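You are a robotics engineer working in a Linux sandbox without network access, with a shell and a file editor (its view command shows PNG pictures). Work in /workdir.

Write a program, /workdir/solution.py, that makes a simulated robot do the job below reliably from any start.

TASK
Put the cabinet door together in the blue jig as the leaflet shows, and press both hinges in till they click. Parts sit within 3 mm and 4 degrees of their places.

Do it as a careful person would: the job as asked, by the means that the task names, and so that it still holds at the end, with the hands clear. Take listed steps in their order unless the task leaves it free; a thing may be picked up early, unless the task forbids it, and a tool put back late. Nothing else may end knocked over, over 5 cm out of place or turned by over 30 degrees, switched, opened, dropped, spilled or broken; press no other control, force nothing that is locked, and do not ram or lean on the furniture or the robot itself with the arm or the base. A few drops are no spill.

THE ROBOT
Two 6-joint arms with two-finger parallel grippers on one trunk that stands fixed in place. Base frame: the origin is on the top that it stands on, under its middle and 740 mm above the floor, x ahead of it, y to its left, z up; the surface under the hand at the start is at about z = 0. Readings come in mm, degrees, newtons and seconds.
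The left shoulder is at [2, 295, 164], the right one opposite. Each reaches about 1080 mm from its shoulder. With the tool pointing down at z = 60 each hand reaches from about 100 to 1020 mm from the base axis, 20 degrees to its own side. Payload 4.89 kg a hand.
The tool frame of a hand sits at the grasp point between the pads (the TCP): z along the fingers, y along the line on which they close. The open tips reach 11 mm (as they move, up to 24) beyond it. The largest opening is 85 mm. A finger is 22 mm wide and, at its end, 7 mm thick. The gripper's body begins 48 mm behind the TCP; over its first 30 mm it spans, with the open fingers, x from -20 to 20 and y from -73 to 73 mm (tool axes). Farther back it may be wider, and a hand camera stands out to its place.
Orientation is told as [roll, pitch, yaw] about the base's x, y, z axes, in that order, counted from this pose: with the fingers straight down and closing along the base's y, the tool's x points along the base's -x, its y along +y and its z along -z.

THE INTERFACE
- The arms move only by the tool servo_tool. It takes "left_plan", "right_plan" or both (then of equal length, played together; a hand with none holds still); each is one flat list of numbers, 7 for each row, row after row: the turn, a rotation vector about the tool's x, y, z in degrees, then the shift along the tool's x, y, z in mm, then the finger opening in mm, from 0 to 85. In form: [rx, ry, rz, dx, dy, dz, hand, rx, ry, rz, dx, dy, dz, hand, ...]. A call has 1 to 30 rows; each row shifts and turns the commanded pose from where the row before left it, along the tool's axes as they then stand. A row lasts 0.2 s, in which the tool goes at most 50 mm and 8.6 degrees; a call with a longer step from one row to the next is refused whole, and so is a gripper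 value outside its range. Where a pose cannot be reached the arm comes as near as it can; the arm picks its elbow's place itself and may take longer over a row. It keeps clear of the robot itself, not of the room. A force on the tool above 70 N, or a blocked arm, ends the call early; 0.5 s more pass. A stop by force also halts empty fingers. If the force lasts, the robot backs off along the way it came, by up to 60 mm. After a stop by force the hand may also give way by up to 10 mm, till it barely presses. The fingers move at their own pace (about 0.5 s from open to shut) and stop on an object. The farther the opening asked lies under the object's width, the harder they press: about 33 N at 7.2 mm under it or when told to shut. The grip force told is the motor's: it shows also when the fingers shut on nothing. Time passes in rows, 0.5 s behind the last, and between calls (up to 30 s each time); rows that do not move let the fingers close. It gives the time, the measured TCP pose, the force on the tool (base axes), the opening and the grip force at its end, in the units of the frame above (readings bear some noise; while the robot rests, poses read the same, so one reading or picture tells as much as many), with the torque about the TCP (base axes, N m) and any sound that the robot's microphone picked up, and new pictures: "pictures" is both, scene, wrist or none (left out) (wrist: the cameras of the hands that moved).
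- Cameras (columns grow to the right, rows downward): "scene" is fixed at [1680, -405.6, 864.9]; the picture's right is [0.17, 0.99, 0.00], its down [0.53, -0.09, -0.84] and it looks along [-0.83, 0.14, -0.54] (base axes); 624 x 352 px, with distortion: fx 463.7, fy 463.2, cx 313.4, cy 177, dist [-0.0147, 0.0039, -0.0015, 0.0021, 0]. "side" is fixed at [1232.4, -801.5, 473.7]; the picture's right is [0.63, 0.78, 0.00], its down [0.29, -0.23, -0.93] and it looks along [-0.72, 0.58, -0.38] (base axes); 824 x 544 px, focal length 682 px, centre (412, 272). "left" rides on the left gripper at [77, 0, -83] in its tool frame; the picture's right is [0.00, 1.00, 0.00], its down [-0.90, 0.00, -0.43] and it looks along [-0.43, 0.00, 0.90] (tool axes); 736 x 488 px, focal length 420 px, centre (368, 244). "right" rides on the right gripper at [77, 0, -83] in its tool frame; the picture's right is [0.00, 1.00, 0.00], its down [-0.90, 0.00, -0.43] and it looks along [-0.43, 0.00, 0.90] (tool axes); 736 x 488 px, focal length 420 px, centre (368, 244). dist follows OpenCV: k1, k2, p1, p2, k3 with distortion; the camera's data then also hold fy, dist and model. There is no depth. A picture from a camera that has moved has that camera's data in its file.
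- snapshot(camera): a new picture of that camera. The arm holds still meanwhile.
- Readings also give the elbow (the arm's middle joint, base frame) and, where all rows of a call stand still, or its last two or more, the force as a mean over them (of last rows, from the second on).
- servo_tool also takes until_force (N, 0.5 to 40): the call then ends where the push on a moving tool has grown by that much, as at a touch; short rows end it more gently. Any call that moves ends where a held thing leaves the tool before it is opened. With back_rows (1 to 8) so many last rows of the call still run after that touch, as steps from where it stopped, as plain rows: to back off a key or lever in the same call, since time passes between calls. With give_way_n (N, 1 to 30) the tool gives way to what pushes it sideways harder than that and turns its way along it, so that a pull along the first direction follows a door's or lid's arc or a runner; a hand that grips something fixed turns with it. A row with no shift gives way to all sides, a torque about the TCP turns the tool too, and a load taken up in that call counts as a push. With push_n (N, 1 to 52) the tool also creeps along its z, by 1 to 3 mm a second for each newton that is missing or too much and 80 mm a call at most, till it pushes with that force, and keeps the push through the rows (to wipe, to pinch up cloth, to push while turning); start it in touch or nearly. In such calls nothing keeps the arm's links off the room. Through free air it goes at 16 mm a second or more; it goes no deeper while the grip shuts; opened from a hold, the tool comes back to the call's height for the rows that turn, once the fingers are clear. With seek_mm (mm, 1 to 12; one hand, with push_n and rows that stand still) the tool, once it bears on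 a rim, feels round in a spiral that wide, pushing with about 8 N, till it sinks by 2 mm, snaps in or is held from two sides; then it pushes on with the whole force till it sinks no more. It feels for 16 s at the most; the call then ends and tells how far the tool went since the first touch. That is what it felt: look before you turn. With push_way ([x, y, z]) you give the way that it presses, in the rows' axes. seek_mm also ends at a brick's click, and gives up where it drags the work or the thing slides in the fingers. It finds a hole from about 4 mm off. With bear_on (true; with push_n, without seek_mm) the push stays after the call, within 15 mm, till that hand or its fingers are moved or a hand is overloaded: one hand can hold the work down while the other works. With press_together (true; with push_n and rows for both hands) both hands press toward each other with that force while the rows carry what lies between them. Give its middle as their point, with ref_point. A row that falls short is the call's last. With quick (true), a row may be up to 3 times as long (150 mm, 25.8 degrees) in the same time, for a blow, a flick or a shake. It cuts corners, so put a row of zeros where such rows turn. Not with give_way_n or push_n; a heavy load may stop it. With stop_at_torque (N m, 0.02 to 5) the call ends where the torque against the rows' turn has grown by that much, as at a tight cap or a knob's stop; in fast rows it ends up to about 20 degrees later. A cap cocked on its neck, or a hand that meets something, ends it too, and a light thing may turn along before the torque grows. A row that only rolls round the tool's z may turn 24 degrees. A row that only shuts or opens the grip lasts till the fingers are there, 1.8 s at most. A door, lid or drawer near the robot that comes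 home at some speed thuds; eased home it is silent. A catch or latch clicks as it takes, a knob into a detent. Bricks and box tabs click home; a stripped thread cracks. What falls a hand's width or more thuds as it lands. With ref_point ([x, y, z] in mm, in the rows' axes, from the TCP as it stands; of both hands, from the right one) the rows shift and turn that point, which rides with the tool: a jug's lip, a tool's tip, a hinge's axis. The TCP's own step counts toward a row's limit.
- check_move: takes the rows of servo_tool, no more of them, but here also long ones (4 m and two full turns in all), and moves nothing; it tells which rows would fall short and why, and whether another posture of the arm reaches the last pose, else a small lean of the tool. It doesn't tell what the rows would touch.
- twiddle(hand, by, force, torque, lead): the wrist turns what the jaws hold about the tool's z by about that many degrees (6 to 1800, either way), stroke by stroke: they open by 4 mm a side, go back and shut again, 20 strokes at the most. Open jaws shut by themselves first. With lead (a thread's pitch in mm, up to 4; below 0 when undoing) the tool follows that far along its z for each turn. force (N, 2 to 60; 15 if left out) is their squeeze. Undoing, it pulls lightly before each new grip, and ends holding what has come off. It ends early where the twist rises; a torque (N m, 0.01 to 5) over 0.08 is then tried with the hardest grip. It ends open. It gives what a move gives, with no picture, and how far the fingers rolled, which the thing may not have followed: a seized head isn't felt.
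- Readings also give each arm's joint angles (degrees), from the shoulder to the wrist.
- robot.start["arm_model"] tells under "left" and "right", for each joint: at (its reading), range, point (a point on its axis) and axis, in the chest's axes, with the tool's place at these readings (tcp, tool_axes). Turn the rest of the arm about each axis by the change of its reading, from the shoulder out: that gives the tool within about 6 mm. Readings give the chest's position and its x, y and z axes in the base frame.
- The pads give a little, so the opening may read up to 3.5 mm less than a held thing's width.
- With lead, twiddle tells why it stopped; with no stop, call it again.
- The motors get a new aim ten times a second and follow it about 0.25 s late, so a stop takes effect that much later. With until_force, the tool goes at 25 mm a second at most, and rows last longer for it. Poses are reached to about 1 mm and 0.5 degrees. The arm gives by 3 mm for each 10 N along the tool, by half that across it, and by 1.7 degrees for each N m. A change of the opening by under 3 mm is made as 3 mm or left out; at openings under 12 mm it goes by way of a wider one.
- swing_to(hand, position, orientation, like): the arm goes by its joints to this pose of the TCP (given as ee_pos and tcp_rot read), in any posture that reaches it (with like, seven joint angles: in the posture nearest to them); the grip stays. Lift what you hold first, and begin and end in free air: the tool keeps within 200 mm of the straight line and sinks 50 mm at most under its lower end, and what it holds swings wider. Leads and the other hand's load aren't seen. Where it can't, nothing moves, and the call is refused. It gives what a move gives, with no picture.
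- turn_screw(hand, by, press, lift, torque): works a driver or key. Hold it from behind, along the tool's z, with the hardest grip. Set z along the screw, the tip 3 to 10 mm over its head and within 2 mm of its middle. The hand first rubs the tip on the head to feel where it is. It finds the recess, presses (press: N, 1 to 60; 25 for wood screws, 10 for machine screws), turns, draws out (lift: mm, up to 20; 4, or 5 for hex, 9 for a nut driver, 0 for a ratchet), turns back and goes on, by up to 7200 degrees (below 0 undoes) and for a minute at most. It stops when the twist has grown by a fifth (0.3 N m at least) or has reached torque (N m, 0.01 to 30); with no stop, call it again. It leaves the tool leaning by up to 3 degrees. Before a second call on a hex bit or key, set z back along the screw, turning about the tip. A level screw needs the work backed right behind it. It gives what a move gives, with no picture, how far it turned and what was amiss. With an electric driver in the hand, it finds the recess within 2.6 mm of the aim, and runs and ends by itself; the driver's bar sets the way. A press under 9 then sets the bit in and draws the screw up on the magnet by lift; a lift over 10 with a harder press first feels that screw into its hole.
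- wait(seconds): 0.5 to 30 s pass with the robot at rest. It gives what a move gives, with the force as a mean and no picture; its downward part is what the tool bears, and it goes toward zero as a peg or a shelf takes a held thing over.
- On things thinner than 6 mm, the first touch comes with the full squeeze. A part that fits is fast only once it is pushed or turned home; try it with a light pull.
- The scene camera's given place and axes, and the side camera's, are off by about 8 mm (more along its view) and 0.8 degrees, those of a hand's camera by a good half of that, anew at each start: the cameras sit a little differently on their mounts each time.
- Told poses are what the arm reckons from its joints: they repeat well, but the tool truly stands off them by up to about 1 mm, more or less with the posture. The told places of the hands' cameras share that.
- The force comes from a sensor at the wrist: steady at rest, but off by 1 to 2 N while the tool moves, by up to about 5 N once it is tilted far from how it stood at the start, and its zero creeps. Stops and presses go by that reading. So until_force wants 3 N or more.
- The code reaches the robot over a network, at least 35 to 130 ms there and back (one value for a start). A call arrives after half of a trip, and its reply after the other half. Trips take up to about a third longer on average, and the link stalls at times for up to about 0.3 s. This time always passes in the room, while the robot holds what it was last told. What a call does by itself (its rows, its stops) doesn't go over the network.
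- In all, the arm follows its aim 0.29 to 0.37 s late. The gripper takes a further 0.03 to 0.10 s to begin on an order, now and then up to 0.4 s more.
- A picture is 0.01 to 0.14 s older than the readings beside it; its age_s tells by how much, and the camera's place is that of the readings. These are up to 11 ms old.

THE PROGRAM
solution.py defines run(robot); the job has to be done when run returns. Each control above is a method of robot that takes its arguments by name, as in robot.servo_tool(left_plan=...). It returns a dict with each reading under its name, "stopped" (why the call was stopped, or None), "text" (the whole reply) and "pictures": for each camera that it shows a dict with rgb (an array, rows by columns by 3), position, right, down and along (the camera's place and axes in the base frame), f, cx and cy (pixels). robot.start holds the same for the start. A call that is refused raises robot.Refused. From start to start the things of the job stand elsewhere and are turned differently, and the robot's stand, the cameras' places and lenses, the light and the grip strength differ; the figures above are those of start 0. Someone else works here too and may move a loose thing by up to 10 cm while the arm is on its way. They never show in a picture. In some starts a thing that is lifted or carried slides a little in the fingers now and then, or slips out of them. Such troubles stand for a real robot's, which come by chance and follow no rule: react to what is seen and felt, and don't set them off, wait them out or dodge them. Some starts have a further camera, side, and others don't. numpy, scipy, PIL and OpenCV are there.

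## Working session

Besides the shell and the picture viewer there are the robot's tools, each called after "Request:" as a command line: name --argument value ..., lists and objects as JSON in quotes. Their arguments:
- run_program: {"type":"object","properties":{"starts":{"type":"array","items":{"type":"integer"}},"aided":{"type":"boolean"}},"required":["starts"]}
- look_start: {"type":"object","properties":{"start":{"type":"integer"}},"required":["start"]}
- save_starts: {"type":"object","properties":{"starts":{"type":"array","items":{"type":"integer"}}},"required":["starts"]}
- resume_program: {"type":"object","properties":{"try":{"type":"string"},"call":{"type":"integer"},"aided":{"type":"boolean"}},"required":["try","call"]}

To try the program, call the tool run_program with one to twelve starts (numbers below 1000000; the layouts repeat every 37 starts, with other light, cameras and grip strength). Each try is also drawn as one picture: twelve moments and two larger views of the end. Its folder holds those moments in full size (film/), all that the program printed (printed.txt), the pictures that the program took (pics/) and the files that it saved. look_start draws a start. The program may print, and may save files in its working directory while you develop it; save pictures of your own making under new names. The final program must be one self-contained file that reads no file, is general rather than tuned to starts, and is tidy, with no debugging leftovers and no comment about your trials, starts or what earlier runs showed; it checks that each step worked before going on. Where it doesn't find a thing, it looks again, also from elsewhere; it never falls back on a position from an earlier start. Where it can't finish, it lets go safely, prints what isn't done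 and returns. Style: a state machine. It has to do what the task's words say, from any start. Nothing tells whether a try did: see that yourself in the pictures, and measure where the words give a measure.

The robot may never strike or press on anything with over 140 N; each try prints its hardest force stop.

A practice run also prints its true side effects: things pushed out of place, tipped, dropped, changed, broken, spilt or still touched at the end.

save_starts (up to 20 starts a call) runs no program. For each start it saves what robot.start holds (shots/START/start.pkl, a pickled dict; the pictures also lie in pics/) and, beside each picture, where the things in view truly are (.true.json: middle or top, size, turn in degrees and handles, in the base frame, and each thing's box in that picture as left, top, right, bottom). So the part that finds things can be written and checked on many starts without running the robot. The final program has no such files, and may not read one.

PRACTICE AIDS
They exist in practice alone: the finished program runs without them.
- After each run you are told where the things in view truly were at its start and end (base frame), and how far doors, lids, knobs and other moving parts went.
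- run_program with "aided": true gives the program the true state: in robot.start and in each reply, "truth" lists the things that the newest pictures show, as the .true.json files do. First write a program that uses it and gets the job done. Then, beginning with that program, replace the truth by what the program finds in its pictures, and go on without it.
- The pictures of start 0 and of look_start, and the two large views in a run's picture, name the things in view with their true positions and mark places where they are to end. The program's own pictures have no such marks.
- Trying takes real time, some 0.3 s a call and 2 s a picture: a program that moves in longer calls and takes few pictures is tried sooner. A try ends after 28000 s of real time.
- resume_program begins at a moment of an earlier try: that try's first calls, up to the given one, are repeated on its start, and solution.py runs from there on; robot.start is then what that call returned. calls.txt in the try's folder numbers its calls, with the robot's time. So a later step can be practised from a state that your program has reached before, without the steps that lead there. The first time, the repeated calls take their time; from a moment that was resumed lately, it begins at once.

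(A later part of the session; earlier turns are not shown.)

```bash
cd /workdir; cat src/p3_robot.py
```

```text
# ---------------------------------------------------------------- the robot's build

HANDS = ('left', 'right')
DOWN = np.diag([-1.0, 1, -1, 1])
MIRROR = np.diag([1.0, -1, 1, 1])
CAMERA = axes((-0.4288, 0, 0.9034), Y, (77, 0, -83))
UPPER_ARM, FOREARM, SIDESTEP, WRIST, TOOL = 425.0, 392.0, 134.0, 100.0, 242.0
# Joint ranges, narrowed to one posture that stays off the singular ones.
JOINT_LOW = np.array([-120, -60, 6, -64, 12, -173.0])
JOINT_HIGH = np.array([120, 108, 160, 254, 168, 173.0])
JOINT_SPARE = np.array([4, 4, 8, 4, 4, 5.0])    # what a pose to work in keeps from their ends
PARKED = {'left': shift(400, 440, 400) @ DOWN, 'right': shift(400, -440, 400) @ DOWN}
TRUNK = np.array([(0, 0, z, 75.0) for z in range(0, 900, 60)])


def other(hand):
    return HANDS[hand == 'left']


def tip_reach(opening):
    """How far the finger tips stand beyond the TCP."""
    return np.sqrt(57.15 ** 2 - (opening / 2 - 5.2) ** 2) - 32.7


def gripper_clouds(opening):
    y, z = opening / 2, tip_reach(opening)
    clouds = [prism(0, (-19, 19), [(-20, -48), (20, -48), (44, -82), (38, -102), (-38, -102), (-44, -82)])]
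    for s in SIDES:
        clouds += [box((-11, 11), (s * y, s * (y + 7.3)), (z - 37.5, z)),
                   box((-8, 8), (s * (y + 7), s * (y + 13.5)), (z - 38, z - 6)),
                   prism(0, (-19, 19), [(s * (y + 1), z - 38), (s * (y + 14), z - 38), (s * (y + 32), z - 45),
                                        (s * (65 + opening / 10), -72), (s * 40, -88), (s * 7, -80)])]
    return clouds


def gripper_balls(opening):
    """Balls (place, radius) that fill the gripper and its camera, in the tool's frame."""
    y, z = opening / 2, tip_reach(opening)
    balls = [(0, 0, -h, 42) for h in (120, 150, 180)] + [(84, 0, -99, 24), (55, 0, -114, 13), (-41, 0, -101, 28)]
    for s in SIDES:
        balls += [(x, s * (y + 3.6), z - h, 3.7) for x in (-7.5, 0, 7.5) for h in (3.3, 9, 16, 24, 33)]
        balls += [(x, s * (y + 9.5), z - h, 4.3) for x in (-4, 4) for h in (10, 17, 24, 31)]
        inner = np.linspace((y + 7.5, z - 44), (13, -72), 4)
        outer = np.linspace((y + 23, z - 51), (57 + opening / 10, -70), 4)
        balls += [(x, s * a, b, 8.5) for x in (-11, 11) for a, b in np.vstack([inner, outer])]
        balls += [(0, s * 8, -66, 19), (0, s * 30, -84, 21)]
    return np.array(balls, float)


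class Linkage:
    """The kinematics of one arm; the left one is the right one's mirror image."""

    def __init__(self, hand, start):
        self.flip = MIRROR if hand == 'left' else np.eye(4)
        foot = np.add(start['chest position'], start['arm_model'][hand]['point'][0])
        self.base = self.flip[:3, :3] @ foot

    def _frames(self, q):
        q = np.atleast_2d(q)
        turret = shift(self.base) @ turn(Z, q[:, 0])
        upper = turret @ turn(Y, q[:, 1])
        fore = upper @ shift(0, 0, UPPER_ARM) @ turn(Y, q[:, 2])
        wrist = fore @ shift(0, SIDESTEP, FOREARM) @ turn(Y, -q[:, 3])
        tool = wrist @ shift(WRIST, 0, 0) @ turn(X, 90 - q[:, 4]) @ turn(Z, -q[:, 5]) @ DOWN @ shift(0, 0, TOOL)
        return turret, upper, fore, wrist, tool

    def tool(self, q):
        return self.flip @ self._frames(q)[-1] @ self.flip

    def balls(self, q):
        """Balls that fill the links: foot 4, upper arm 10, forearm 12, wrist 8."""
        links = ([(0, 0, -110, 70), (0, 0, -50, 66), (0, 0, 15, 66), (0, 70, 0, 64)],
                 [(0, 138, h, 50) for h in range(70, 360, 56)]
                 + [(0, 150, 0, 70), (0, 150, UPPER_ARM, 70), (0, 80, UPPER_ARM, 62), (0, 20, UPPER_ARM, 62)],
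                 [(0, 7, h, 44) for h in range(55, 360, 38)] + [(0, y, FOREARM, 46) for y in (-22, 15, 55, 95)],
                 [(x, 0, 0, 46) for x in (-25, 10, 45, 75)],
                 [(0, 0, -h, 45) for h in (210, 240, 260, 275)])
        rows = []
        for T, link in zip(self._frames(q), map(np.array, links)):
            places = moved(self.flip @ T, link[:, :3])
            rows.append(np.concatenate([places, np.broadcast_to(link[:, 3:], places.shape[:2] + (1,))], -1))
        return np.concatenate(rows, 1)

    def joints(self, T, spare=0):
        """Joint angles for tool poses; a row of NaN where there are none."""
        T = (self.flip @ T @ self.flip).reshape(-1, 4, 4)
        w = T[:, :3, 3] - TOOL * T[:, :3, 2] - self.base
        with np.errstate(invalid='ignore'):
            reach = np.hypot(w[:, 0], w[:, 1])
            q0 = np.arctan2(w[:, 1], w[:, 0]) - np.arcsin(SIDESTEP / reach)
            M = turn(Z, -np.degrees(np.nan_to_num(q0))) @ T @ DOWN
            pitch = np.arctan2(M[:, 0, 2], M[:, 2, 2])
            x = np.sqrt(reach ** 2 - SIDESTEP ** 2) - WRIST * np.cos(pitch)
            z = w[:, 2] + WRIST * np.sin(pitch)
            q2 = np.arccos((x * x + z * z - UPPER_ARM ** 2 - FOREARM ** 2) / (2 * UPPER_ARM * FOREARM))
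            q1 = np.arctan2(x, z) - np.arctan2(FOREARM * np.sin(q2), UPPER_ARM + FOREARM * np.cos(q2))
            q = np.degrees(np.c_[q0, q1, q2, q1 + q2 - pitch, np.arccos(np.clip(-M[:, 1, 2], -1, 1)),
                                 -np.arctan2(M[:, 1, 0], M[:, 1, 1])])
        q[:, 3] = (q[:, 3] + 90) % 360 - 90
        q[~((q >= JOINT_LOW + spare) & (q <= JOINT_HIGH - spare)).all(1)] = np.nan
        return q


def ball_gap(a, b):
    """The least gap between two sets of balls, for each row of the first."""
    apart = np.linalg.norm(a[..., :, None, :3] - b[..., None, :, :3], axis=-1)
    return (apart - a[..., :, None, 3] - b[..., None, :, 3]).min((-1, -2))


class Space:
    """The room that one arm has among the things and beside the other arm."""

    LINK_MARGIN = 6.0

    def __init__(self, linkage, solids, neighbour, opening, load=None, kit=None):
        self.linkage, self.solids, self.kit = linkage, solids, kit
        self.neighbour = np.vstack([neighbour, TRUNK])
        self.hand = gripper_balls(opening)
        self.load = np.zeros((0, 4)) if load is None else np.c_[load, np.zeros(len(load))]

    def clearance(self, q):
        """The least gap to anything for each row of joint angles; -99 for a row of NaN."""
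        q = np.atleast_2d(q)
        gaps = np.full(len(q), -99.0)
        valid = ~np.isnan(q).any(1)
        if not valid.any():
            return gaps
        links, T = self.linkage.balls(q[valid]), self.linkage.tool(q[valid])
        ridden = np.vstack([self.hand, self.load])
        hand = np.concatenate([moved(T, ridden[:, :3]), np.tile(ridden[:, 3:], (len(T), 1, 1))], -1)
        free = np.concatenate([links[:, 4:] + [0, 0, 0, self.LINK_MARGIN], hand], 1)
        things = (self.solids.distance(free[..., :3]) - free[..., 3]).min(1)
        coarse = np.concatenate([links[:, 4:], hand[:, :6], hand[:, 6::4]], 1)
        apart = np.array([(cdist(balls[:, :3], self.neighbour[:, :3]) - self.neighbour[:, 3]).min(1)
                          for balls in coarse.swapaxes(0, 1)]).T
        robot = np.min([(apart - coarse[..., 3]).min(1), ball_gap(coarse[:, 18:], links[:, :14]),
                        ball_gap(coarse[:, 30:], links[:, 14:23])], 0)
        gaps[valid] = np.minimum(things, np.where(robot > 22, np.inf, robot - 22))
        if len(self.load) and self.kit is not None:
            middle = moved(inv(self.kit) @ T, self.load[:, :3].mean(0)[None])[:, 0]
            gaps[np.flatnonzero(valid)[middle[:, 1] < -215]] = -99
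        return gaps

    def line(self, A, B):
        """Joint angles along the tool's straight way from A to B, or None."""
        distance, angle = gap(A, B)
        q = self.linkage.joints(between(A, B, np.linspace(0, 1, 2 + int(max(distance / 6, angle / 2)))))
        return None if np.isnan(q).any() or abs(np.diff(q, axis=0)).max() > 20 else q

    @staticmethod
    def sweep(a, b):
        return np.linspace(a, b, 2 + int(np.max(abs(b - a) / [0.7, 0.7, 0.8, 2, 2, 4])))

    def is_free(self, path, margin):
        return (path is not None and self.clearance(path[::8]).min() >= margin
                and self.clearance(path).min() >= margin)

    def crossings(self, A, B):
        """Ways from A to B: straight, straight with the wrist unwinding, and by the joints."""
        yield self.line(A, B)
        a, b = self.linkage.joints(np.stack([A, B]))
        if not np.isnan(a + b).any():
            sweep = self.sweep(a, b)
            T = self.linkage.tool(sweep)
            T[:, :3, 3] = np.linspace(A[:3, 3], B[:3, 3], len(T))
            q = self.linkage.joints(T)
            if not np.isnan(q).any() and abs(np.diff(q, axis=0)).max() < 20:
                yield q
            yield sweep

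    def route(self, A, B, margin=12.0):
        """A free way between two tool poses, as low as it can be, or None."""
        ends = self.linkage.joints(np.stack([A, B]), -JOINT_SPARE / 2).clip(JOINT_LOW + 0.1, JOINT_HIGH - 0.1)
        if np.isnan(ends).any():
            return None
        A, B = self.linkage.tool(ends)
        tight = np.minimum(self.clearance(ends) - 1, margin)
        low, high = sorted([A[2, 3], B[2, 3]])
        for level in [0] + [z for z in np.arange(low + 30, 460, 35) if z > high - 200]:
            over_a, over_b = (shift(0, 0, max(level - T[2, 3], 0)) @ T for T in (A, B))
            up, down = self.line(A, over_a), self.line(over_b, B)
            if self.is_free(up, tight[0]) and self.is_free(down, tight[1]):
                need = min(margin, *(self.clearance(np.stack([up[-1], down[0]])) - 1)) if level == 0 else margin
                for across in self.crossings(over_a, over_b):
                    if self.is_free(across, need):
                        return np.vstack([up, across, down])
        return self.wander(*ends, tight.min())

    def wander(self, a, b, margin):
        """A free way by the joints over one or two random stops, or None."""
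        middle = (a + b) / 2 - [0, 12, 5, 0, 0, 0]
        stops = np.clip(middle + RNG.normal(size=(150, 6)) * [22, 18, 22, 35, 25, 50], JOINT_LOW, JOINT_HIGH)
        stops = stops[self.clearance(stops) > margin + 10]
        stops = stops[np.argsort((abs(stops - a) + abs(stops - b)).sum(1))][:40]
        from_a, to_b = [], []
        for q in stops:
            if self.is_free(self.sweep(a, q), margin):
                from_a.append(q)
            if self.is_free(self.sweep(q, b), margin):
                to_b.append(q)
        pairs = sorted(itertools.product(from_a, to_b), key=lambda pair: abs(pair[0] - pair[1]).sum())
        for p, q in pairs[:30]:
            if self.is_free(self.sweep(p, q), margin):
                return np.vstack([self.sweep(a, p), self.sweep(p, q), self.sweep(q, b)])
        return None
```

```bash
cd /workdir; cat src/p4_vision.py
```

```text
# ---------------------------------------------------------------- seeing

class Thing:
    """A shape at a pose.  slack is how far a fit may move it: mm and degrees on its own axes."""

    def __init__(self, kind, T=None, slack=None):
        self.kind, self.pose, self.slack = kind, T, slack
        self.shape = KIT if kind == 'kit' else SHAPES[kind]
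        self.support = self.weakest = self.seen = self.merit = 0.0

    @property
    def middle(self):
        return moved(self.pose, self.shape.middle[None])[0]

    @property
    def solids(self):
        return self.shape.solids.at(self.pose)

    @property
    def evidence(self):
        """Edges that were found speak for the pose, those that were missed against it."""
        return (self.support - 0.6) * self.seen

    @contextlib.contextmanager
    def supposed(self, T):
        before, self.pose = self.pose, T
        try:
            yield
        finally:
            self.pose = before


def solids_of(things, base=None):
    return Solids((base.faces if base else []) + [f for thing in things for f in thing.solids.faces])


class Sight:
    """A camera's place and lens, and what of the robot stands in its way."""

    def __init__(self, T, lens, size, fingers=None, balls=None):
        self.pose, self.lens, self.size = T, np.array(lens, float), np.array(size)
        self.fingers, self.balls = fingers, balls

    def local(self, points):
        return (points - self.pose[:3, 3]) @ self.pose[:3, :3]

    def pixels(self, points):
        p = self.local(points)
        return p[..., :2] / np.maximum(p[..., 2:], 1) * self.lens[0] + self.lens[1:]

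    def rays(self, pixels):
        return np.c_[(pixels - self.lens[1:]) / self.lens[0], np.ones(len(pixels))] @ self.pose[:3, :3].T

    def robot_hit(self, rays):
        """Per ray: the share of its length at which it meets the robot."""
        share = np.full(len(rays), np.inf)
        if self.fingers is not None:
            share = self.fingers.hit(np.zeros(3), rays @ self.pose[:3, :3], 1.2)[0]
        if self.balls is not None:
            to, length = self.balls[:, :3] - self.pose[:3, 3], np.linalg.norm(rays, axis=1)
            along = (rays / length[:, None]).astype(np.float32) @ to.T.astype(np.float32)
            inside = along ** 2 - ((to ** 2).sum(1) - self.balls[:, 3] ** 2).astype(np.float32)
            enter = np.where((inside > 0) & (along > 0), along - np.sqrt(abs(inside)), np.inf)
            share = np.minimum(share, enter.min(1) / length)
        return share

    def shows(self, points, solids):
        uv = self.pixels(points)
        shown = ((uv > 5) & (uv < self.size - 6)).all(1) & (self.local(points)[:, 2] > 25)
        rays = points[shown] - self.pose[:3, 3]
        shown[shown] = (solids.hit(self.pose[:3, 3], rays, -0.12)[0] >= 1) & (self.robot_hit(rays) >= 1)
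        return shown

    def lone_edges(self, thing, solids):
        """Which edge points show, and for each of them 1 / the number of edges that run together there."""
        world = moved(thing.pose, thing.shape.edges)
        shown = self.shows(world, solids)
        if shown.sum() < 3:
            return shown, np.ones(shown.sum())
        uv, along = self.edge_terms(thing, shown)[:2]
        world, tangents = world[shown], thing.shape.tangents[shown] @ thing.pose[:3, :3].T
        spacing = thing.shape.step * self.lens[0] / self.local(world)[:, 2]
        i, j = cKDTree(uv).query_pairs(np.median(spacing) / 2 + 3, output_type='ndarray').T
        apart = uv[j] - uv[i]
        together = ((abs((along[i] * along[j]).sum(1)) > 0.9) & (abs((apart * along[i]).sum(1)) < spacing[i] / 2)
                    & (abs(apart[:, 0] * along[i, 1] - apart[:, 1] * along[i, 0]) < 2.5)
                    & (np.linalg.norm(np.cross(world[j] - world[i], tangents[i]), axis=1) > 0.8))
        return shown, 1 / (1 + np.bincount(np.r_[i[together], j[together]], minlength=len(uv)))

    def edge_terms(self, thing, chosen):
        """For edge points: pixel, direction in the picture, and how the distance across the
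        edge changes with a step of the thing and with a step of the camera."""
        points, R = thing.shape.edges[chosen], thing.pose[:3, :3]
        world = moved(thing.pose, points)
        uv, p = self.pixels(world), self.local(world)
        along = (self.pixels(world + 0.1 * thing.shape.tangents[chosen] @ R.T) - uv) * p[:, 2:] / self.lens[0] * 10
        facing = np.clip(np.linalg.norm(along, axis=1) * 2 - 0.3, 0, 1)
        along = unit(along)
        across = np.c_[-along[:, 1], along[:, 0]]
        g = np.c_[across, -(across * p[:, :2]).sum(1) / p[:, 2]] * self.lens[0] / p[:, 2:]
        h = g @ self.pose[:3, :3].T @ R
        return uv, along, facing, np.c_[h, np.radians(np.cross(points, h))], -np.c_[g, np.radians(np.cross(p, g))]

    def knowledge(self, thing, solids):
        """The information matrix that this sight gives about the thing's pose."""
        shown, lone = self.lone_edges(thing, solids)
        if len(lone) < 3:
            return np.zeros((6, 6))
        _, _, facing, J, _ = self.edge_terms(thing, shown)
        sharp = J.T @ (J * (0.02 * thing.shape.step * facing * lone ** 2)[:, None])
        return sharp @ np.linalg.inv(np.eye(6) + np.diag([0.02] * 3 + [0.005] * 3) @ sharp)


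class View(Sight):
    """A picture with its camera's pose."""

    def __init__(self, picture, camera, mount=np.eye(4), fingers=None, balls=None):
        rgb = np.ascontiguousarray(picture['rgb'][..., :3], np.uint8)
        f, cx, cy = picture['f'], picture['cx'] - 0.5, picture['cy'] - 0.5
        if picture.get('dist') is not None:
            lens = np.array([[f, 0, cx], [0, picture.get('fy', f), cy], [0, 0, 1.0]])
            plain = np.array([[f, 0, cx], [0, f, cy], [0, 0, 1.0]])
            rgb = cv2.undistort(rgb, lens, np.array(picture['dist'], float), None, plain)
        turned = Rotation.from_matrix(np.array([picture[k] for k in ('right', 'down', 'along')]).T)
        self.told, self.camera = pose(turned.as_matrix(), picture['position']), camera
        super().__init__(self.told @ mount, (f, cx, cy), rgb.shape[1::-1], fingers, balls)
        self.wobble = np.zeros(6)
        self.image = cv2.GaussianBlur(rgb.astype(np.float32), (0, 0), 0.7)

    def tints(self):
        """Per pixel: log red over green, log blue over green, log green."""
        log = np.log(cv2.GaussianBlur(self.image, (0, 0), 0.9) + 4)
        return log[..., 0] - log[..., 1], log[..., 2] - log[..., 1], log[..., 1]

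    def edge_offsets(self, uv, along, reach):
        """How far across each expected edge the picture's edge lies, and how clear it is."""
        across = np.c_[-along[:, 1], along[:, 0]]
        steps = np.arange(-reach - 1, reach + 1.01, 0.5)
        profile = 0
        for k in (-2, 0, 2):
            at = (uv[:, None] + steps[:, None] * across[:, None] + k * along[:, None]).astype(np.float32)
            profile = profile + cv2.remap(self.image, at[..., 0], at[..., 1], cv2.INTER_CUBIC,
                                          borderMode=cv2.BORDER_REPLICATE) / 3
        slope = np.linalg.norm(profile[:, 2:] - profile[:, :-2], axis=2)
        before, here, after, steps = slope[:, :-2], slope[:, 1:-1], slope[:, 2:], steps[2:-2]
        peaks = (here > before) & (here >= after) & (here > 3)
        merit = peaks * np.sqrt(here) * np.exp(-0.5 * (steps / (0.6 * reach)) ** 2)
        best = (np.arange(len(uv)), merit.argmax(1))
        bend = np.minimum(before[best] - 2 * here[best] + after[best], -1e-6)
        offset = steps[best[1]] + np.clip(0.25 * (before[best] - after[best]) / bend, -0.5, 0.5)
        return offset, (merit[best] > 0) * np.minimum(here[best] / 14, 1)


WOBBLE = np.array([0.45] * 3 + [0.06] * 3)      # the arm's true pose about its told one
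MOUNT_SLACK = np.array([4.0, 4.0, 8.0] + [0.5] * 3)


def align(views, things, reaches, mounts=None, hiding=(), wobble=False):
    """Moves the things that have slack till their edges lie on those in the pictures.

    The other things are landmarks; the hiding ones only stand in the way.  With wobble, each
    camera's pose is fitted too, and with mounts its seat on the hand.  Each thing is told the
    share of its visible edges that were found (support), that share for the direction of
    motion in which it is least (weakest), and how many edges show (seen).
    """
    loose = [t for t in things if t.slack is not None]
    cameras = list(mounts or ())
    shaky = views if wobble else []
    slack = np.concatenate([t.slack for t in loose] + [MOUNT_SLACK] * len(cameras) + [WOBBLE] * len(shaky))
    blocks = np.arange(len(slack)).reshape(-1, 6)
    origins = [t.pose for t in loose]
    seats = [view.pose @ inv(from_step(view.wobble)) for view in shaky]
    state = np.concatenate([np.zeros(6 * len(loose))] + [to_step(mounts[c]) for c in cameras]
                           + [view.wobble for view in shaky])
    for turn_number, reach in enumerate(reaches):
        if turn_number in (0, len(reaches) // 2, len(reaches) - 1):
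            solids = solids_of([*things, *hiding])
            edges = [[view.lone_edges(thing, solids) for thing in things] for view in views]
        normal, pull = np.diag(slack ** -2.0), -state / slack ** 2
        found, visible = np.zeros((2, len(things)))
        held, expected = np.zeros((2, len(things), 6, 6))
        for v, view in enumerate(views):
            for i, (thing, (shown, lone)) in enumerate(zip(things, edges[v])):
                if len(lone) < 3:
                    continue
                uv, along, facing, by_thing, by_camera = view.edge_terms(thing, shown)
                offset, clear = view.edge_offsets(uv, along, reach)
                weight = 0.15 * clear * facing * lone ** 2 / (1 + (offset / (0.3 * reach)) ** 2)
                counts = facing * lone * thing.shape.weights[shown]
                matches = counts * np.minimum(2 * clear, 1) * (abs(offset) < 1.2)
                found[i] += matches.sum()
                visible[i] += counts.sum()
                held[i] += by_thing.T @ (by_thing * matches[:, None])
                expected[i] += by_thing.T @ (by_thing * counts[:, None])
                terms = [(blocks[len(loose) + len(cameras) + v], by_camera)] if wobble else []
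                if view.camera in cameras:
                    terms.append((blocks[len(loose) + cameras.index(view.camera)], by_camera))
                if thing in loose:
                    terms.append((blocks[loose.index(thing)], by_thing))
                if terms:
                    index, J = np.concatenate([t[0] for t in terms]), np.hstack([t[1] for t in terms])
                    normal[np.ix_(index, index)] += J.T @ (J * weight[:, None])
                    pull[index] += J.T @ (weight * offset)
        state = state + np.linalg.solve(normal, pull) * (1.5 if reach > 2 else 1)
        steps = state.reshape(-1, 6)
        for thing, origin, step in zip(loose, origins, steps):
            thing.pose = origin @ from_step(step)
        for camera, step in zip(cameras, steps[len(loose):]):
            mounts[camera] = from_step(step)
        for view, seat, step in zip(shaky, seats, steps[len(loose) + len(cameras):]):
            view.wobble = step
            view.pose = (view.told @ mounts[view.camera] if view.camera in cameras else seat) @ from_step(step)
    for i, thing in enumerate(things):
        floor = np.diag(np.repeat([10, 10 * np.radians(thing.shape.corners.std(0).max()) ** 2], 3))
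        thing.support, thing.seen = found[i] / max(visible[i], 1), visible[i]
        thing.weakest = np.linalg.eigvals(np.linalg.solve(expected[i] + floor, held[i] + floor)).real.min()


def lookup(image, uv):
    """The image's values at pixels, and which pixels lie in it."""
    size = np.array(image.shape[1::-1])
    inside = ((uv > 0) & (uv < size - 1)).all(-1)
    at = (np.clip(uv, 0, size - 1) + 0.5).astype(np.int32)
    return image[at[..., 1], at[..., 0]], inside


def climb(poses, merit, spreads, keep, tries=16):
    """Improves the best poses by random steps of shrinking spread; the best comes first."""
    for spread, count in zip(spreads, keep):
        poses = poses[np.argsort(-merit(poses, spread))[:count]]
        for _ in range(3):
            steps = RNG.normal(size=(len(poses), tries, 6)) * spread * (RNG.random((len(poses), tries, 6)) < 0.6)
            steps[:, 0] = 0
            near = poses[:, None] @ from_step(steps.reshape(-1, 6)).reshape(-1, tries, 4, 4)
            best = merit(near.reshape(-1, 4, 4), spread).reshape(-1, tries).argmax(1)
            poses = near[np.arange(len(poses)), best]
    return poses[np.argsort(-merit(poses, spreads[-1]))]


def spot_kit(views):
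    """The kit's rough pose, from the green of the board and the blue of the jig."""
    board = np.array([(x, y, 12) for x in np.linspace(-395, 395, 24) for y in np.linspace(-148, 148, 9)
                      if abs(x) > 185 or y < 0])
    rim = np.array([(x, y, 0) for x in np.linspace(-410, 410, 24) for y in (-182, 182)]
                   + [(x, y, 0) for x in (-432, 432) for y in np.linspace(-160, 160, 12)])
    jig = np.array([(x, y, 24) for x in np.linspace(-165, 165, 10) for y in (18, 70, 122)]
                   + [(s * 155, 60, z) for s in SIDES for z in np.linspace(60, 215, 10)])
    maps = []
    for view in views:
        red, blue, _ = view.tints()
        is_blue = (blue - red > 0.35) & (blue > 0.08)
        maps.append((((red < -0.05) & (blue < -0.05)).astype(np.float32), is_blue.astype(np.float32)))

    def merit(poses, _=None):
        total = 0
        for points, colour, sign in ((board, 0, 1), (rim, 0, -1), (jig, 1, 1)):
            world = moved(poses, points)
            seen = [lookup(m[colour], view.pixels(world)) for view, m in zip(views, maps)]
            count = sum(inside.sum(1) for _, inside in seen)
            total = total + sign * sum((value * inside).sum(1) for value, inside in seen) / (count + len(points) / 4)
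        return total

    grid = box(np.arange(200, 900, 50), np.arange(-600, 600, 50), (0,))
    poses = (shift(grid)[:, None] @ turn(Z, np.arange(0, 360, 15))).reshape(-1, 4, 4)
    flat = np.array([1, 1, 0, 0, 0, 0.25])
    return climb(poses, merit, [25 * flat, 10 * flat, 3 * flat], [30, 8, 3])[0]
```

```bash
cd /workdir; cat src/p4b_search.py src/p5_arm.py
```

```text
# ---------------------------------------------------------------- finding the parts

class Clues:
    """What one picture says about where a part may be: pixels that nothing known explains, and edges."""

    CELL = 4

    def __init__(self, view, kit, known, near=None):
        self.view = view
        self.range = view.pose[2, 3] - 30 if near is None else max(view.local(near)[2], 80)
        columns, rows = view.size // self.CELL
        grid = np.stack(np.meshgrid(np.arange(columns), np.arange(rows)), -1).reshape(-1, 2)
        rays, eye = view.rays((grid + 0.5) * self.CELL - 0.5), view.pose[:3, 3]
        depth, which = solids_of([kit] + known).hit(eye, rays)
        ground = np.where(which < 0, 3, np.append(KIT_COLOURS, 4)[np.minimum(which, len(KIT_COLOURS))])
        robot = view.robot_hit(rays)
        table = moved(inv(kit.pose), eye + rays * (-eye[2] / np.minimum(rays[:, 2:], -1e-6)))
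        beyond = (abs(table[:, 0]) > 640) | (table[:, 1] < -330) | (table[:, 1] > np.where(table[:, 0] < 10, 175, 230))
        ground[(ground == 3) & beyond] = 4
        ground[robot < depth] = 4

        def spread_out(values):
            return cv2.resize(values.reshape(rows, columns), tuple(view.size), interpolation=cv2.INTER_NEAREST)

        red, blue, light = view.tints()
        green = (red < -0.05) & (blue < -0.12) & (light > 3.8)
        if green.sum() < 500:
            red, blue, light = red + 0.17, blue + 0.29, light - 4.8
        else:
            red, blue, light = (c - np.median(c[green]) for c in (red, blue, light))
        unlike = [(np.hypot(red, blue) - 0.13) / 0.05, (0.3 - blue + red) / 0.15,
                  np.maximum((light + 0.1) / 0.15, np.minimum(red - blue - 0.15, light + 0.8) / 0.08),
                  (np.maximum(blue + 0.12, 0) * 0.85 + (0.39 - red) * 0.55 - 0.12) / 0.06, np.zeros_like(red)]
        self.strange = np.ones_like(red)
        for colour, measure in enumerate(unlike):
            near = cv2.dilate(spread_out((ground == colour).astype(np.uint8)), np.ones((5, 5))) > 0
            self.strange[near] = np.clip(measure[near], -1, self.strange[near])
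        self.depth = spread_out(np.minimum(depth, robot).astype(np.float32))

        gx, gy = (cv2.Sobel(np.log(view.image + 12), cv2.CV_32F, *d) / 8 for d in ((1, 0), (0, 1)))
        grain = np.stack([(gy * gy - gx * gx).sum(2), -2 * (gx * gy).sum(2)], -1)
        power = np.linalg.norm(grain, axis=2, keepdims=True)
        self.grains = {0: grain / (power + 0.004)}

    def grain(self, level):
        """The edges' doubled directions, blurred over 2 ** level pixels."""
        if level not in self.grains:
            self.grains[level] = cv2.GaussianBlur(self.grains[0], (0, 0), 2 ** level) * np.hypot(1, 0.7 * 2 ** level)
        return self.grains[level]

    def _sample(self, image, p):
        uv = p[..., :2] / np.maximum(p[..., 2:], 1) * self.view.lens[0] + self.view.lens[1:]
        depth, inside = lookup(self.depth, uv)
        return lookup(image, uv)[0], inside & (p[..., 2] < depth + 8) & (p[..., 2] > 25)

    def at(self, points):
        value, shown = self._sample(self.strange, self.view.local(points))
        return value * shown

    def merit(self, shape, poses, blur, count):
        """For each pose: how well the shape covers strange pixels, and its edges lie on edges."""
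        merits = np.zeros(len(poses))
        middles = moved(poses, shape.middle[None])[:, 0]
        uv, distance = self.view.pixels(middles), self.view.local(middles)[:, 2]
        border = np.ptp(shape.corners, axis=0).max() / 2 * self.view.lens[0] / np.maximum(distance[:, None], 1)
        near = ((uv > -border) & (uv < self.view.size + border)).all(1) & (distance > 0)
        if not near.any():
            return merits
        M = (inv(self.view.pose) @ poses[near]).astype(np.float32)
        turned = M[:, :3, :3].swapaxes(1, 2)
        p = moved(M, shape.skin[:count].astype(np.float32))
        facing = -(shape.normals[:count].astype(np.float32) @ turned * p).sum(2) / np.linalg.norm(p, axis=2)
        value, shown = self._sample(self.strange, p)
        nearness = np.minimum(self.range / np.maximum(p[..., 2], 1), 1.5) ** 2
        cover = (np.maximum(facing, 0) * nearness * value * shown).mean(1)

        some = shape.outline[:count]
        p, t = moved(M, shape.edges[some].astype(np.float32)), shape.tangents[some].astype(np.float32) @ turned
        front = np.minimum(*((shape.sides[some, k].astype(np.float32) @ turned * p).sum(2) for k in (0, 1))) < 0
        dx, dy = (t[..., k] - p[..., k] / np.maximum(p[..., 2], 1) * t[..., 2] for k in (0, 1))
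        length = np.hypot(dx, dy) + 1e-6
        level = int(np.clip(np.round(np.log2(blur * self.view.lens[0] / np.median(distance[near]))), 0, 4))
        grain, shown = self._sample(self.grain(level), p)
        match = np.clip((grain[..., 0] * (dx * dx - dy * dy) + grain[..., 1] * 2 * dx * dy) / length ** 2, -0.2, 0.9)
        merits[near] = 2.5 * cover + 2.5 * ((match - 0.15) * length * front * shown).mean(1)
        return merits


RESTS = {'plain stile': [(Z, 2), (-Z, 2), (Y, 1), (-Y, 1)],
         'bored stile': [(Z, 2), (-Z, 2), (Y, 1), (-Y, 1)],
         'panel': [(Z, 2), (Y, 2)],
         'rail': [(Y, 6), (X, 1), (-X, 1), (Z, 1), (Y + Z, 1), (Z - Y, 1)],
         'hinge': [(Z, 12), (-Z, 2), (Y, 1), (-Y, 1), (X, 1)]}      # a part's upward axis, and how usual it is
TWINS = {'plain stile': [turn(X, 180)], 'bored stile': [turn(X, 180), turn(Y, 180), turn(Z, 180)],
         'panel': [], 'rail': [turn(Z, 180)], 'hinge': []}           # turns that leave the outline nearly alike
FREE = np.array([8.0] * 3 + [8.0] * 3)


def guesses(kind, clue, count):
    """Resting poses that put the part on strange pixels, along the edges there; and the points at those pixels."""
    shape, view = SHAPES[kind], clue.view
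    rows, columns = np.nonzero(cv2.erode(clue.strange, np.ones((4, 4))) > 0.5)
    if not len(rows):
        return np.zeros((0, 4, 4)), np.zeros((0, 3))
    pixels = np.c_[columns, rows][RNG.integers(0, len(rows), count)]
    grain = lookup(clue.grain(3), pixels)[0]
    angle = np.arctan2(grain[:, 1], grain[:, 0]) / 2
    drop, aside = (view.rays(uv) for uv in (pixels, pixels + np.c_[np.cos(angle), np.sin(angle)]))
    drop, aside = (rays / np.minimum(rays[:, 2:], -1e-3) for rays in (drop, aside))
    yaw = np.degrees(np.arctan2(*(aside - drop).T[1::-1])) + 90 * RNG.integers(0, 4, count)
    wild = RNG.random((count, 1)) ** 2 * (0.25 if 'stile' in kind else 1)
    ups, shares = map(np.array, zip(*RESTS[kind]))
    ups = ups[RNG.choice(len(ups), count, p=shares / shares.sum())]
    lean = from_step(RNG.normal(size=(count, 6)) * wild * [0, 0, 0, 22, 22, 25])
    poses = turn(Z, yaw) @ lean @ inv(axes(ups, np.where(ups[:, :1] == 0, X, Y)))
    floor = RNG.choice([0, 12, 12, 12], count) + RNG.exponential(12, count) * (RNG.random(count) < 0.4)
    poses[:, 2, 3] = floor - moved(poses, shape.corners[::3])[..., 2].min(1)
    spots = moved(poses, shape.skin[RNG.integers(0, len(shape.skin), (count, 3))])
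    spots = spots[np.arange(count), spots[..., 2].argmax(1)]
    points = view.pose[:3, 3] + drop * (spots[:, 2:] - view.pose[2, 3])
    return shift(points - spots) @ poses, points


def distinct(poses, count):
    """The first poses that differ from each other."""
    chosen = []
    for T in poses:
        if len(chosen) < count and all(gap(T, U)[0] > 3 or gap(T, U)[1] > 4 for U in chosen):
            chosen.append(T)
    return chosen


def best_fit(kind, poses, clues, hiding, spreads, keep, resting=True):
    """Brings rough poses to fit the pictures; gives the best as a thing."""
    shape, views = SHAPES[kind], [clue.view for clue in clues]
    lever = np.minimum(np.degrees(2.5 / np.sqrt(np.ptp(shape.corners, axis=0) ** 2 @ (1 - np.eye(3)))), 2)

    solids = solids_of(hiding, TABLE.at(hiding[0].pose))
    probes = np.vstack([shape.corners[RNG.permutation(len(shape.corners))[:30]], shape.skin[:20]])

    def merit(poses, spread, count=90):
        total = sum(clue.merit(shape, poses, 0.8 * spread[0], count) for clue in clues)
        if resting and len(poses) < 3000:
            points = moved(poses, probes)
            height = solids.near(points[:, 0], 320).distance(points).min(1)
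            total -= 0.1 * np.maximum(-height - 1 - spread[0] / 2, 0) + 0.03 * np.maximum(height - 5 - spread[0], 0)
        return total

    def polished(T):
        thing = Thing(kind, T, FREE)
        align(views, [thing], [5, 4, 4, 3, 3, 2, 2], hiding=hiding)
        thing.merit = max(merit(thing.pose[None], [1.0], 600)[0], 0) ** 0.5 * thing.support
        return thing

    steps = [s * np.r_[1, 1, 1, lever] for s in spreads]
    things = [polished(T) for T in distinct(climb(poses, merit, steps, keep), 4)]
    best = max(things, key=lambda thing: thing.merit)
    for twin in [np.eye(4)] + TWINS[kind]:
        shaken = best.pose @ twin @ from_step(RNG.normal(size=(12, 6)) * 2 * steps[-1])
        things += [polished(T) for T in [best.pose @ twin] + distinct(climb(shaken, merit, steps[-2:], [12, 6]), 2)]
    top = max(thing.merit for thing in things)
    return max((thing for thing in things if thing.merit >= 0.95 * top), key=lambda thing: thing.evidence)


def search(kind, views, kit, known, near=None):
    """Looks for a part of this kind among what the known things leave unexplained; None if it isn't there."""
    clues = [Clues(view, kit, known, near) for view in views]
    for _ in range(3):
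        poses, points = map(np.concatenate, zip(*(guesses(kind, clue, 32000 // len(clues)) for clue in clues)))
        votes, local = np.array([clue.at(points) for clue in clues]), moved(inv(kit.pose), points)
        good = (abs(local[:, 0]) < 620) & (abs(local[:, 1] + 30) < 250)
        if near is not None:
            good &= np.linalg.norm(points[:, :2] - near[:2], axis=1) < 280
        liking = votes.sum(0) + 2 * np.minimum(votes, 0).sum(0) + RNG.normal(size=len(points)) * 1.5
        poses = poses[good][np.argsort(-liking[good])[:8000]]
        if kind == 'panel':
            poses = np.concatenate([poses, [kit.pose @ PANEL_CLIPS]])
        if len(poses):
            thing = best_fit(kind, poses, clues, [kit] + known, [7, 4, 2, 1], [120, 50, 20, 10])
            if is_credible(thing, clues, [kit] + known):
                return thing
    return None


def refit(part, views, kit, known):
    """The part as these pictures show it near its known pose; None if it isn't there."""
    clues = [Clues(view, kit, known, part.middle) for view in views]
    poses = part.pose @ from_step(RNG.normal(size=(40, 6)) * np.linspace(0, 4, 40)[:, None])
    thing = best_fit(part.kind, poses, clues, [kit] + known, [2, 1], [16, 8])
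    return thing if is_credible(thing, clues, [kit] + known) else None


def is_credible(thing, clues, hiding):
    """Whether the thing's edges were found, and its faces lie on pixels that nothing else explains."""
    points, normals = moved(thing.pose, thing.shape.skin), thing.shape.normals @ thing.pose[:3, :3].T
    solids, votes = solids_of([thing] + hiding), []
    for clue in clues:
        facing = (normals * unit(clue.view.pose[:3, 3] - points)).sum(1)
        votes.append(clue.at(points) * clue.view.shows(points, solids) * facing ** 2)
    thing.cover = np.maximum(votes, 0).sum() / max(np.abs(votes).sum(), 2)
    return thing.seen > 60 and thing.support > 0.62 and thing.cover > (0.5 if thing.kind == 'hinge' else 0.72)


def slid_poses(part, tool, views, kit, known):
    """The likeliest poses of a held part that may have slid and turned between the fingers."""
    clues = [Clues(view, kit, known, part.middle) for view in views]
    pads, closing = tool @ shift(0, 0, 8), abs(tool[:3, 1] @ part.pose[:3, :3]) > 0.7
    steps = RNG.normal(size=(4000, 6)) * [10, 0, 10, 0, 14, 0]
    lever = np.degrees(2.5 / np.linalg.norm(np.ptp(part.shape.corners, axis=0)))
    poses = climb(pads @ from_step(steps) @ inv(pads) @ part.pose,
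                  lambda poses, spread: sum(clue.merit(part.shape, poses, 0.8 * spread.max(), 120) for clue in clues),
                  [s * np.r_[~closing, closing * min(lever, 1)] for s in (3, 1.5, 0.7)], [60, 30, 16])
    return distinct(poses, 4)


# ---------------------------------------------------------------- moving

class Trouble(Exception):
    """A step did not work."""


class Arm:
    """One arm with its gripper and camera."""

    def __init__(self, cell, hand):
        self.cell, self.hand = cell, hand
        self.linkage = Linkage(hand, cell.robot.start)
        self.aim = self.tool            # the commanded pose
        self.asked = 85.0               # the commanded opening
        self.held = self.grasp = self.width = None      # the part, its pose in the tool's frame, the opening
        self.stopped, self.claims = None, ()

    def reading(self, name):
        return np.array(self.cell.readings[f'{self.hand}_{name}'], float)

    @property
    def tool(self):
        turned = Rotation.from_euler('xyz', self.reading('tcp_rot'), degrees=True)
        return pose(turned.as_matrix(), self.reading('ee_pos')) @ DOWN

    @property
    def opening(self):
        return float(np.clip(self.reading('opening'), 0, 85))

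    @property
    def force(self):
        return self.reading('ft_force')

    @property
    def joints(self):
        return np.delete(self.reading('joint angles'), 2)

    def balls(self, T=None):
        """Balls that fill the arm as it stands, or with its tool at this pose."""
        q, T = (self.joints, self.tool) if T is None else (self.linkage.joints(T), T)
        hand = gripper_balls(self.opening)
        links = np.zeros((0, 4)) if np.isnan(q).any() else self.linkage.balls(q)[0]
        return np.vstack([links, np.c_[moved(T, hand[:, :3]), hand[:, 3]]])

    @contextlib.contextmanager
    def supposed(self, *tools):
        """Lets the other arm plan as if this one stood at these tool poses."""
        self.claims = tools
        try:
            yield
        finally:
            self.claims = ()

    def play(self, poses, **options):
        """One call that leads the commanded pose through these poses, a row for each."""
        chain = np.concatenate([self.aim[None], poses])
        steps = to_step(inv(chain[:-1]) @ chain[1:])
        rows = np.c_[steps[:, 3:], steps[:, :3], np.full(len(steps), self.asked)]
        reply = self.cell.call('servo_tool', **{f'{self.hand}_plan': rows.ravel().tolist()}, **options)
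        self.stopped = reply['stopped'] or next((key for key in reply if 'out of reach' in key), None)
        self.aim = self.tool if self.stopped else poses[-1]
        if self.stopped and "row's line" in self.stopped:
            line = np.concatenate([between(a, b, np.linspace(0, 1, 21)) for a, b in zip(chain, chain[1:])])
            self.aim = line[np.add(*gap(line, self.tool)).argmin()]
        if self.held:
            self.held.pose = self.tool @ self.grasp
            if self.opening < self.width - 4:
                lost, self.held = self.held, None
                raise Trouble(f'the {lost.kind} slipped in the {self.hand} hand')
        return not self.stopped

    def follow(self, way, pace, turn_pace, **options):
        """Goes through closely spaced poses, easing in and out; the paces are per row."""
        way = np.concatenate([self.aim[None], way])
        distance, angle = gap(way[:-1], way[1:])
        done = np.r_[0, np.cumsum(np.maximum(distance / pace, angle / turn_pace) + 1e-6)]
        legs = int(np.ceil(done[-1] / 25))
        length = done[-1] / legs
        count = int(np.ceil(length)) + (4 if pace > 5 else 0)
        speeds = np.minimum(np.minimum(np.arange(1, count + 1), np.arange(count, 0, -1)), 4 if pace > 5 else 1)
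        for leg in range(legs):
            marks = np.interp((leg + np.cumsum(speeds) / speeds.sum()) * length, done, np.arange(len(way)))
            before = np.minimum(marks.astype(int), len(way) - 2)
            poses = np.stack([between(way[i], way[i + 1], m - i) for i, m in zip(before, marks)])
            if not self.play(poses, **options):
                return False
        return True

    def slide(self, T, pace=10.0, **options):
        """Goes straight to a pose; tells whether it got there unstopped."""
        return self.follow(between(self.aim, T, np.linspace(0, 1, 9)[1:]), pace, min(pace / 2, 6), **options)

    def feel(self, T, force=6.0, pace=2.0):
        """Goes slowly to a pose, stopping at a touch; tells whether it got there."""
        return self.slide(T, pace, until_force=force)

    def probe(self, T):
        """Goes a short way and rests; gives the force and the torque on the tool there."""
        rows = 1 + int(gap(self.aim, T)[0] / 3)
        self.play(between(self.aim, T, np.minimum(np.arange(1, rows + 4) / rows, 1)))
        return np.array([self.force, self.reading('ft_torque')])

    def settle(self, T, within=0.9):
        """In free air: takes up what the measured pose is off by."""
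        for _ in range(2):
            distance, angle = gap(self.tool, T)
            if distance < within and angle < 0.35:
                return
            self.aim = self.tool
            self.slide(T)

    def grip(self, opening):
        self.asked = float(np.clip(opening, 0, 85))
        self.play(np.stack([self.aim] * 4))

    def let_go(self):
        self.held = None
        self.grip(self.opening + 14)
        self.withdraw()

    def withdraw(self):
        self.feel(self.aim @ shift(0, 0, -BACKING[-1]), 10, 5)

    def travel(self, T, way=None):
        """Goes to a pose by a free way."""
        if way is None:
            way = self.cell.space(self).route(self.tool, T)
        if way is None:
            raise Trouble(f'no free way for the {self.hand} arm')
        poses = self.linkage.tool(way)
        poses[:, :3, 3] += T[:3, 3] - poses[-1, :3, 3]
        if not self.follow(poses[1:], *((28, 6) if self.held else (42, 7.5))):
            raise Trouble(f'the {self.hand} arm did not get through: {self.stopped}')
        self.settle(T, 1.5)


class Cell:
    """The robot and what it knows of the things around it."""

    def __init__(self, robot):
        self.robot, self.readings = robot, robot.start
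        self.arms = {hand: Arm(self, hand) for hand in HANDS}
        self.mounts = {hand: np.eye(4) for hand in HANDS}
        self.kit = Thing('kit')
        self.parts = []
        self.unknown = None             # the space of things that are not found yet
        self.clicks = 0

    def call(self, control, **arguments):
        try:
            self.readings = getattr(self.robot, control)(**arguments)
        except self.robot.Refused as refusal:
            raise Trouble(f'{control} was refused: {refusal}')
        self.clicks += any(sound in str(self.readings.get('heard')) for sound in ('snap', 'click'))
        return self.readings

    def things(self, without=()):
        return [self.kit] + [p for p in self.parts if p.pose is not None and p not in without]

    def space(self, arm, opening=None, without=(), load=None):
        """The room for an arm, with what it holds or with the given points as its load."""
        fixed = (TABLE + LEAFLET_SPACE).at(self.kit.pose)
        if self.unknown:
            fixed = fixed + self.unknown
        if load is None and arm.held:
            load = moved(arm.grasp, load_points(arm.held))
        solids = solids_of(self.things((arm.held, *without)), fixed)
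        mate = self.arms[other(arm.hand)]
        neighbour = np.vstack([mate.balls(T) for T in mate.claims or [None]])
        return Space(arm.linkage, solids, neighbour, arm.opening if opening is None else opening, load, self.kit.pose)

    def blockers(self, camera):
        """The camera's own fingers, in its frame, and balls for the rest of the robot."""
        balls = np.vstack([arm.balls() for arm in self.arms.values() if arm.hand != camera])
        if camera not in HANDS:
            return None, balls
        arm = self.arms[camera]
        fingers = Solids.around(gripper_clouds(arm.opening)).at(inv(CAMERA @ self.mounts[camera]))
        return fingers, np.vstack([balls, arm.balls()[:26]])

    def view(self, camera, picture=None):
        picture = picture or self.robot.snapshot(camera=camera)['pictures'][camera]
        return View(picture, camera, self.mounts.get(camera, np.eye(4)), *self.blockers(camera))

    def first_view(self, arm, tools):
        """A picture from the first of these tool poses that the arm gets to; None if there is none."""
        space = self.space(arm)
        for T in tools[:6]:
            way = space.route(arm.tool, T)
            if way is not None:
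                arm.travel(T, way)
                return self.view(arm.hand)
        return None

    def look_from(self, arm, eye, target, down):
        """A picture from the free pose nearest to the wished one (kit frame)."""
        spread = np.linspace(0, 1, 400)[:, None]
        eyes = np.add(eye, RNG.normal(size=(400, 3)) * spread * 70)
        downs = down + RNG.normal(size=(400, 3)) * spread * 0.5
        along = unit(target - eyes)
        tools = self.kit.pose @ axes(along, np.cross(downs, along), eyes) @ inv(CAMERA)
        return self.first_view(arm, tools[self.space(arm).clearance(arm.linkage.joints(tools, JOINT_SPARE)) > 20])

    def look_at(self, arm, thing, count, focus=None, steepest=0.6, nearest=205):
        """Pictures of a thing, each from where it adds most to what the ones before tell about its pose."""
        views = []
        for _ in range(count):
            view = self.first_view(arm, self.viewpoints(arm, thing, views, focus, steepest, nearest))
            views += [view] if view else []
        return views

    def viewpoints(self, arm, thing, earlier, focus, steepest, nearest):
        points = thing.shape.corners if focus is None else focus
        target = moved(thing.pose, points).mean(0)
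        away = unit(RNG.normal(size=(5000, 3)))
        away = away[away[:, 2] > steepest]
        eyes = target + away * (nearest + RNG.exponential(60, (len(away), 1)))
        cameras = axes(-away, RNG.normal(size=away.shape), eyes) @ turn(X, -9)
        tools = cameras @ inv(CAMERA)
        q = arm.linkage.joints(tools, JOINT_SPARE)
        effort = abs(q - arm.joints) @ [1, 1, 1, 0.5, 0.5, 0.4]
        some = np.argsort(effort)[:500]
        some = some[self.space(arm).clearance(q[some]) > 22]
        some = RNG.permutation(some[:200])[:90]

        solids, like = solids_of(self.things()), self.robot.start['pictures'][arm.hand]
        known = np.diag(FREE ** -2) + sum(view.knowledge(thing, solids) for view in earlier)
        levers = np.concatenate([np.broadcast_to(np.eye(3), (len(points), 3, 3)),
                                 np.radians(np.cross(points[:, None], np.eye(3)))], 2).reshape(-1, 6)
        fingers, balls = self.blockers(arm.hand)
        costs = []
        for i in some:
            sight = Sight(cameras[i], (like['f'], like['cx'], like['cy']), like['rgb'].shape[1::-1], fingers, balls[:-26])
            doubt = np.linalg.inv(known + sight.knowledge(thing, solids))
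            costs.append(np.log(((levers @ doubt) * levers).sum()) + effort[i] / 400)
        return tools[some[np.argsort(costs)]]

    def park(self, arm):
        """Takes an arm out of the other one's way."""
        if gap(arm.tool, PARKED[arm.hand])[0] > 10:
            arm.travel(PARKED[arm.hand])
```

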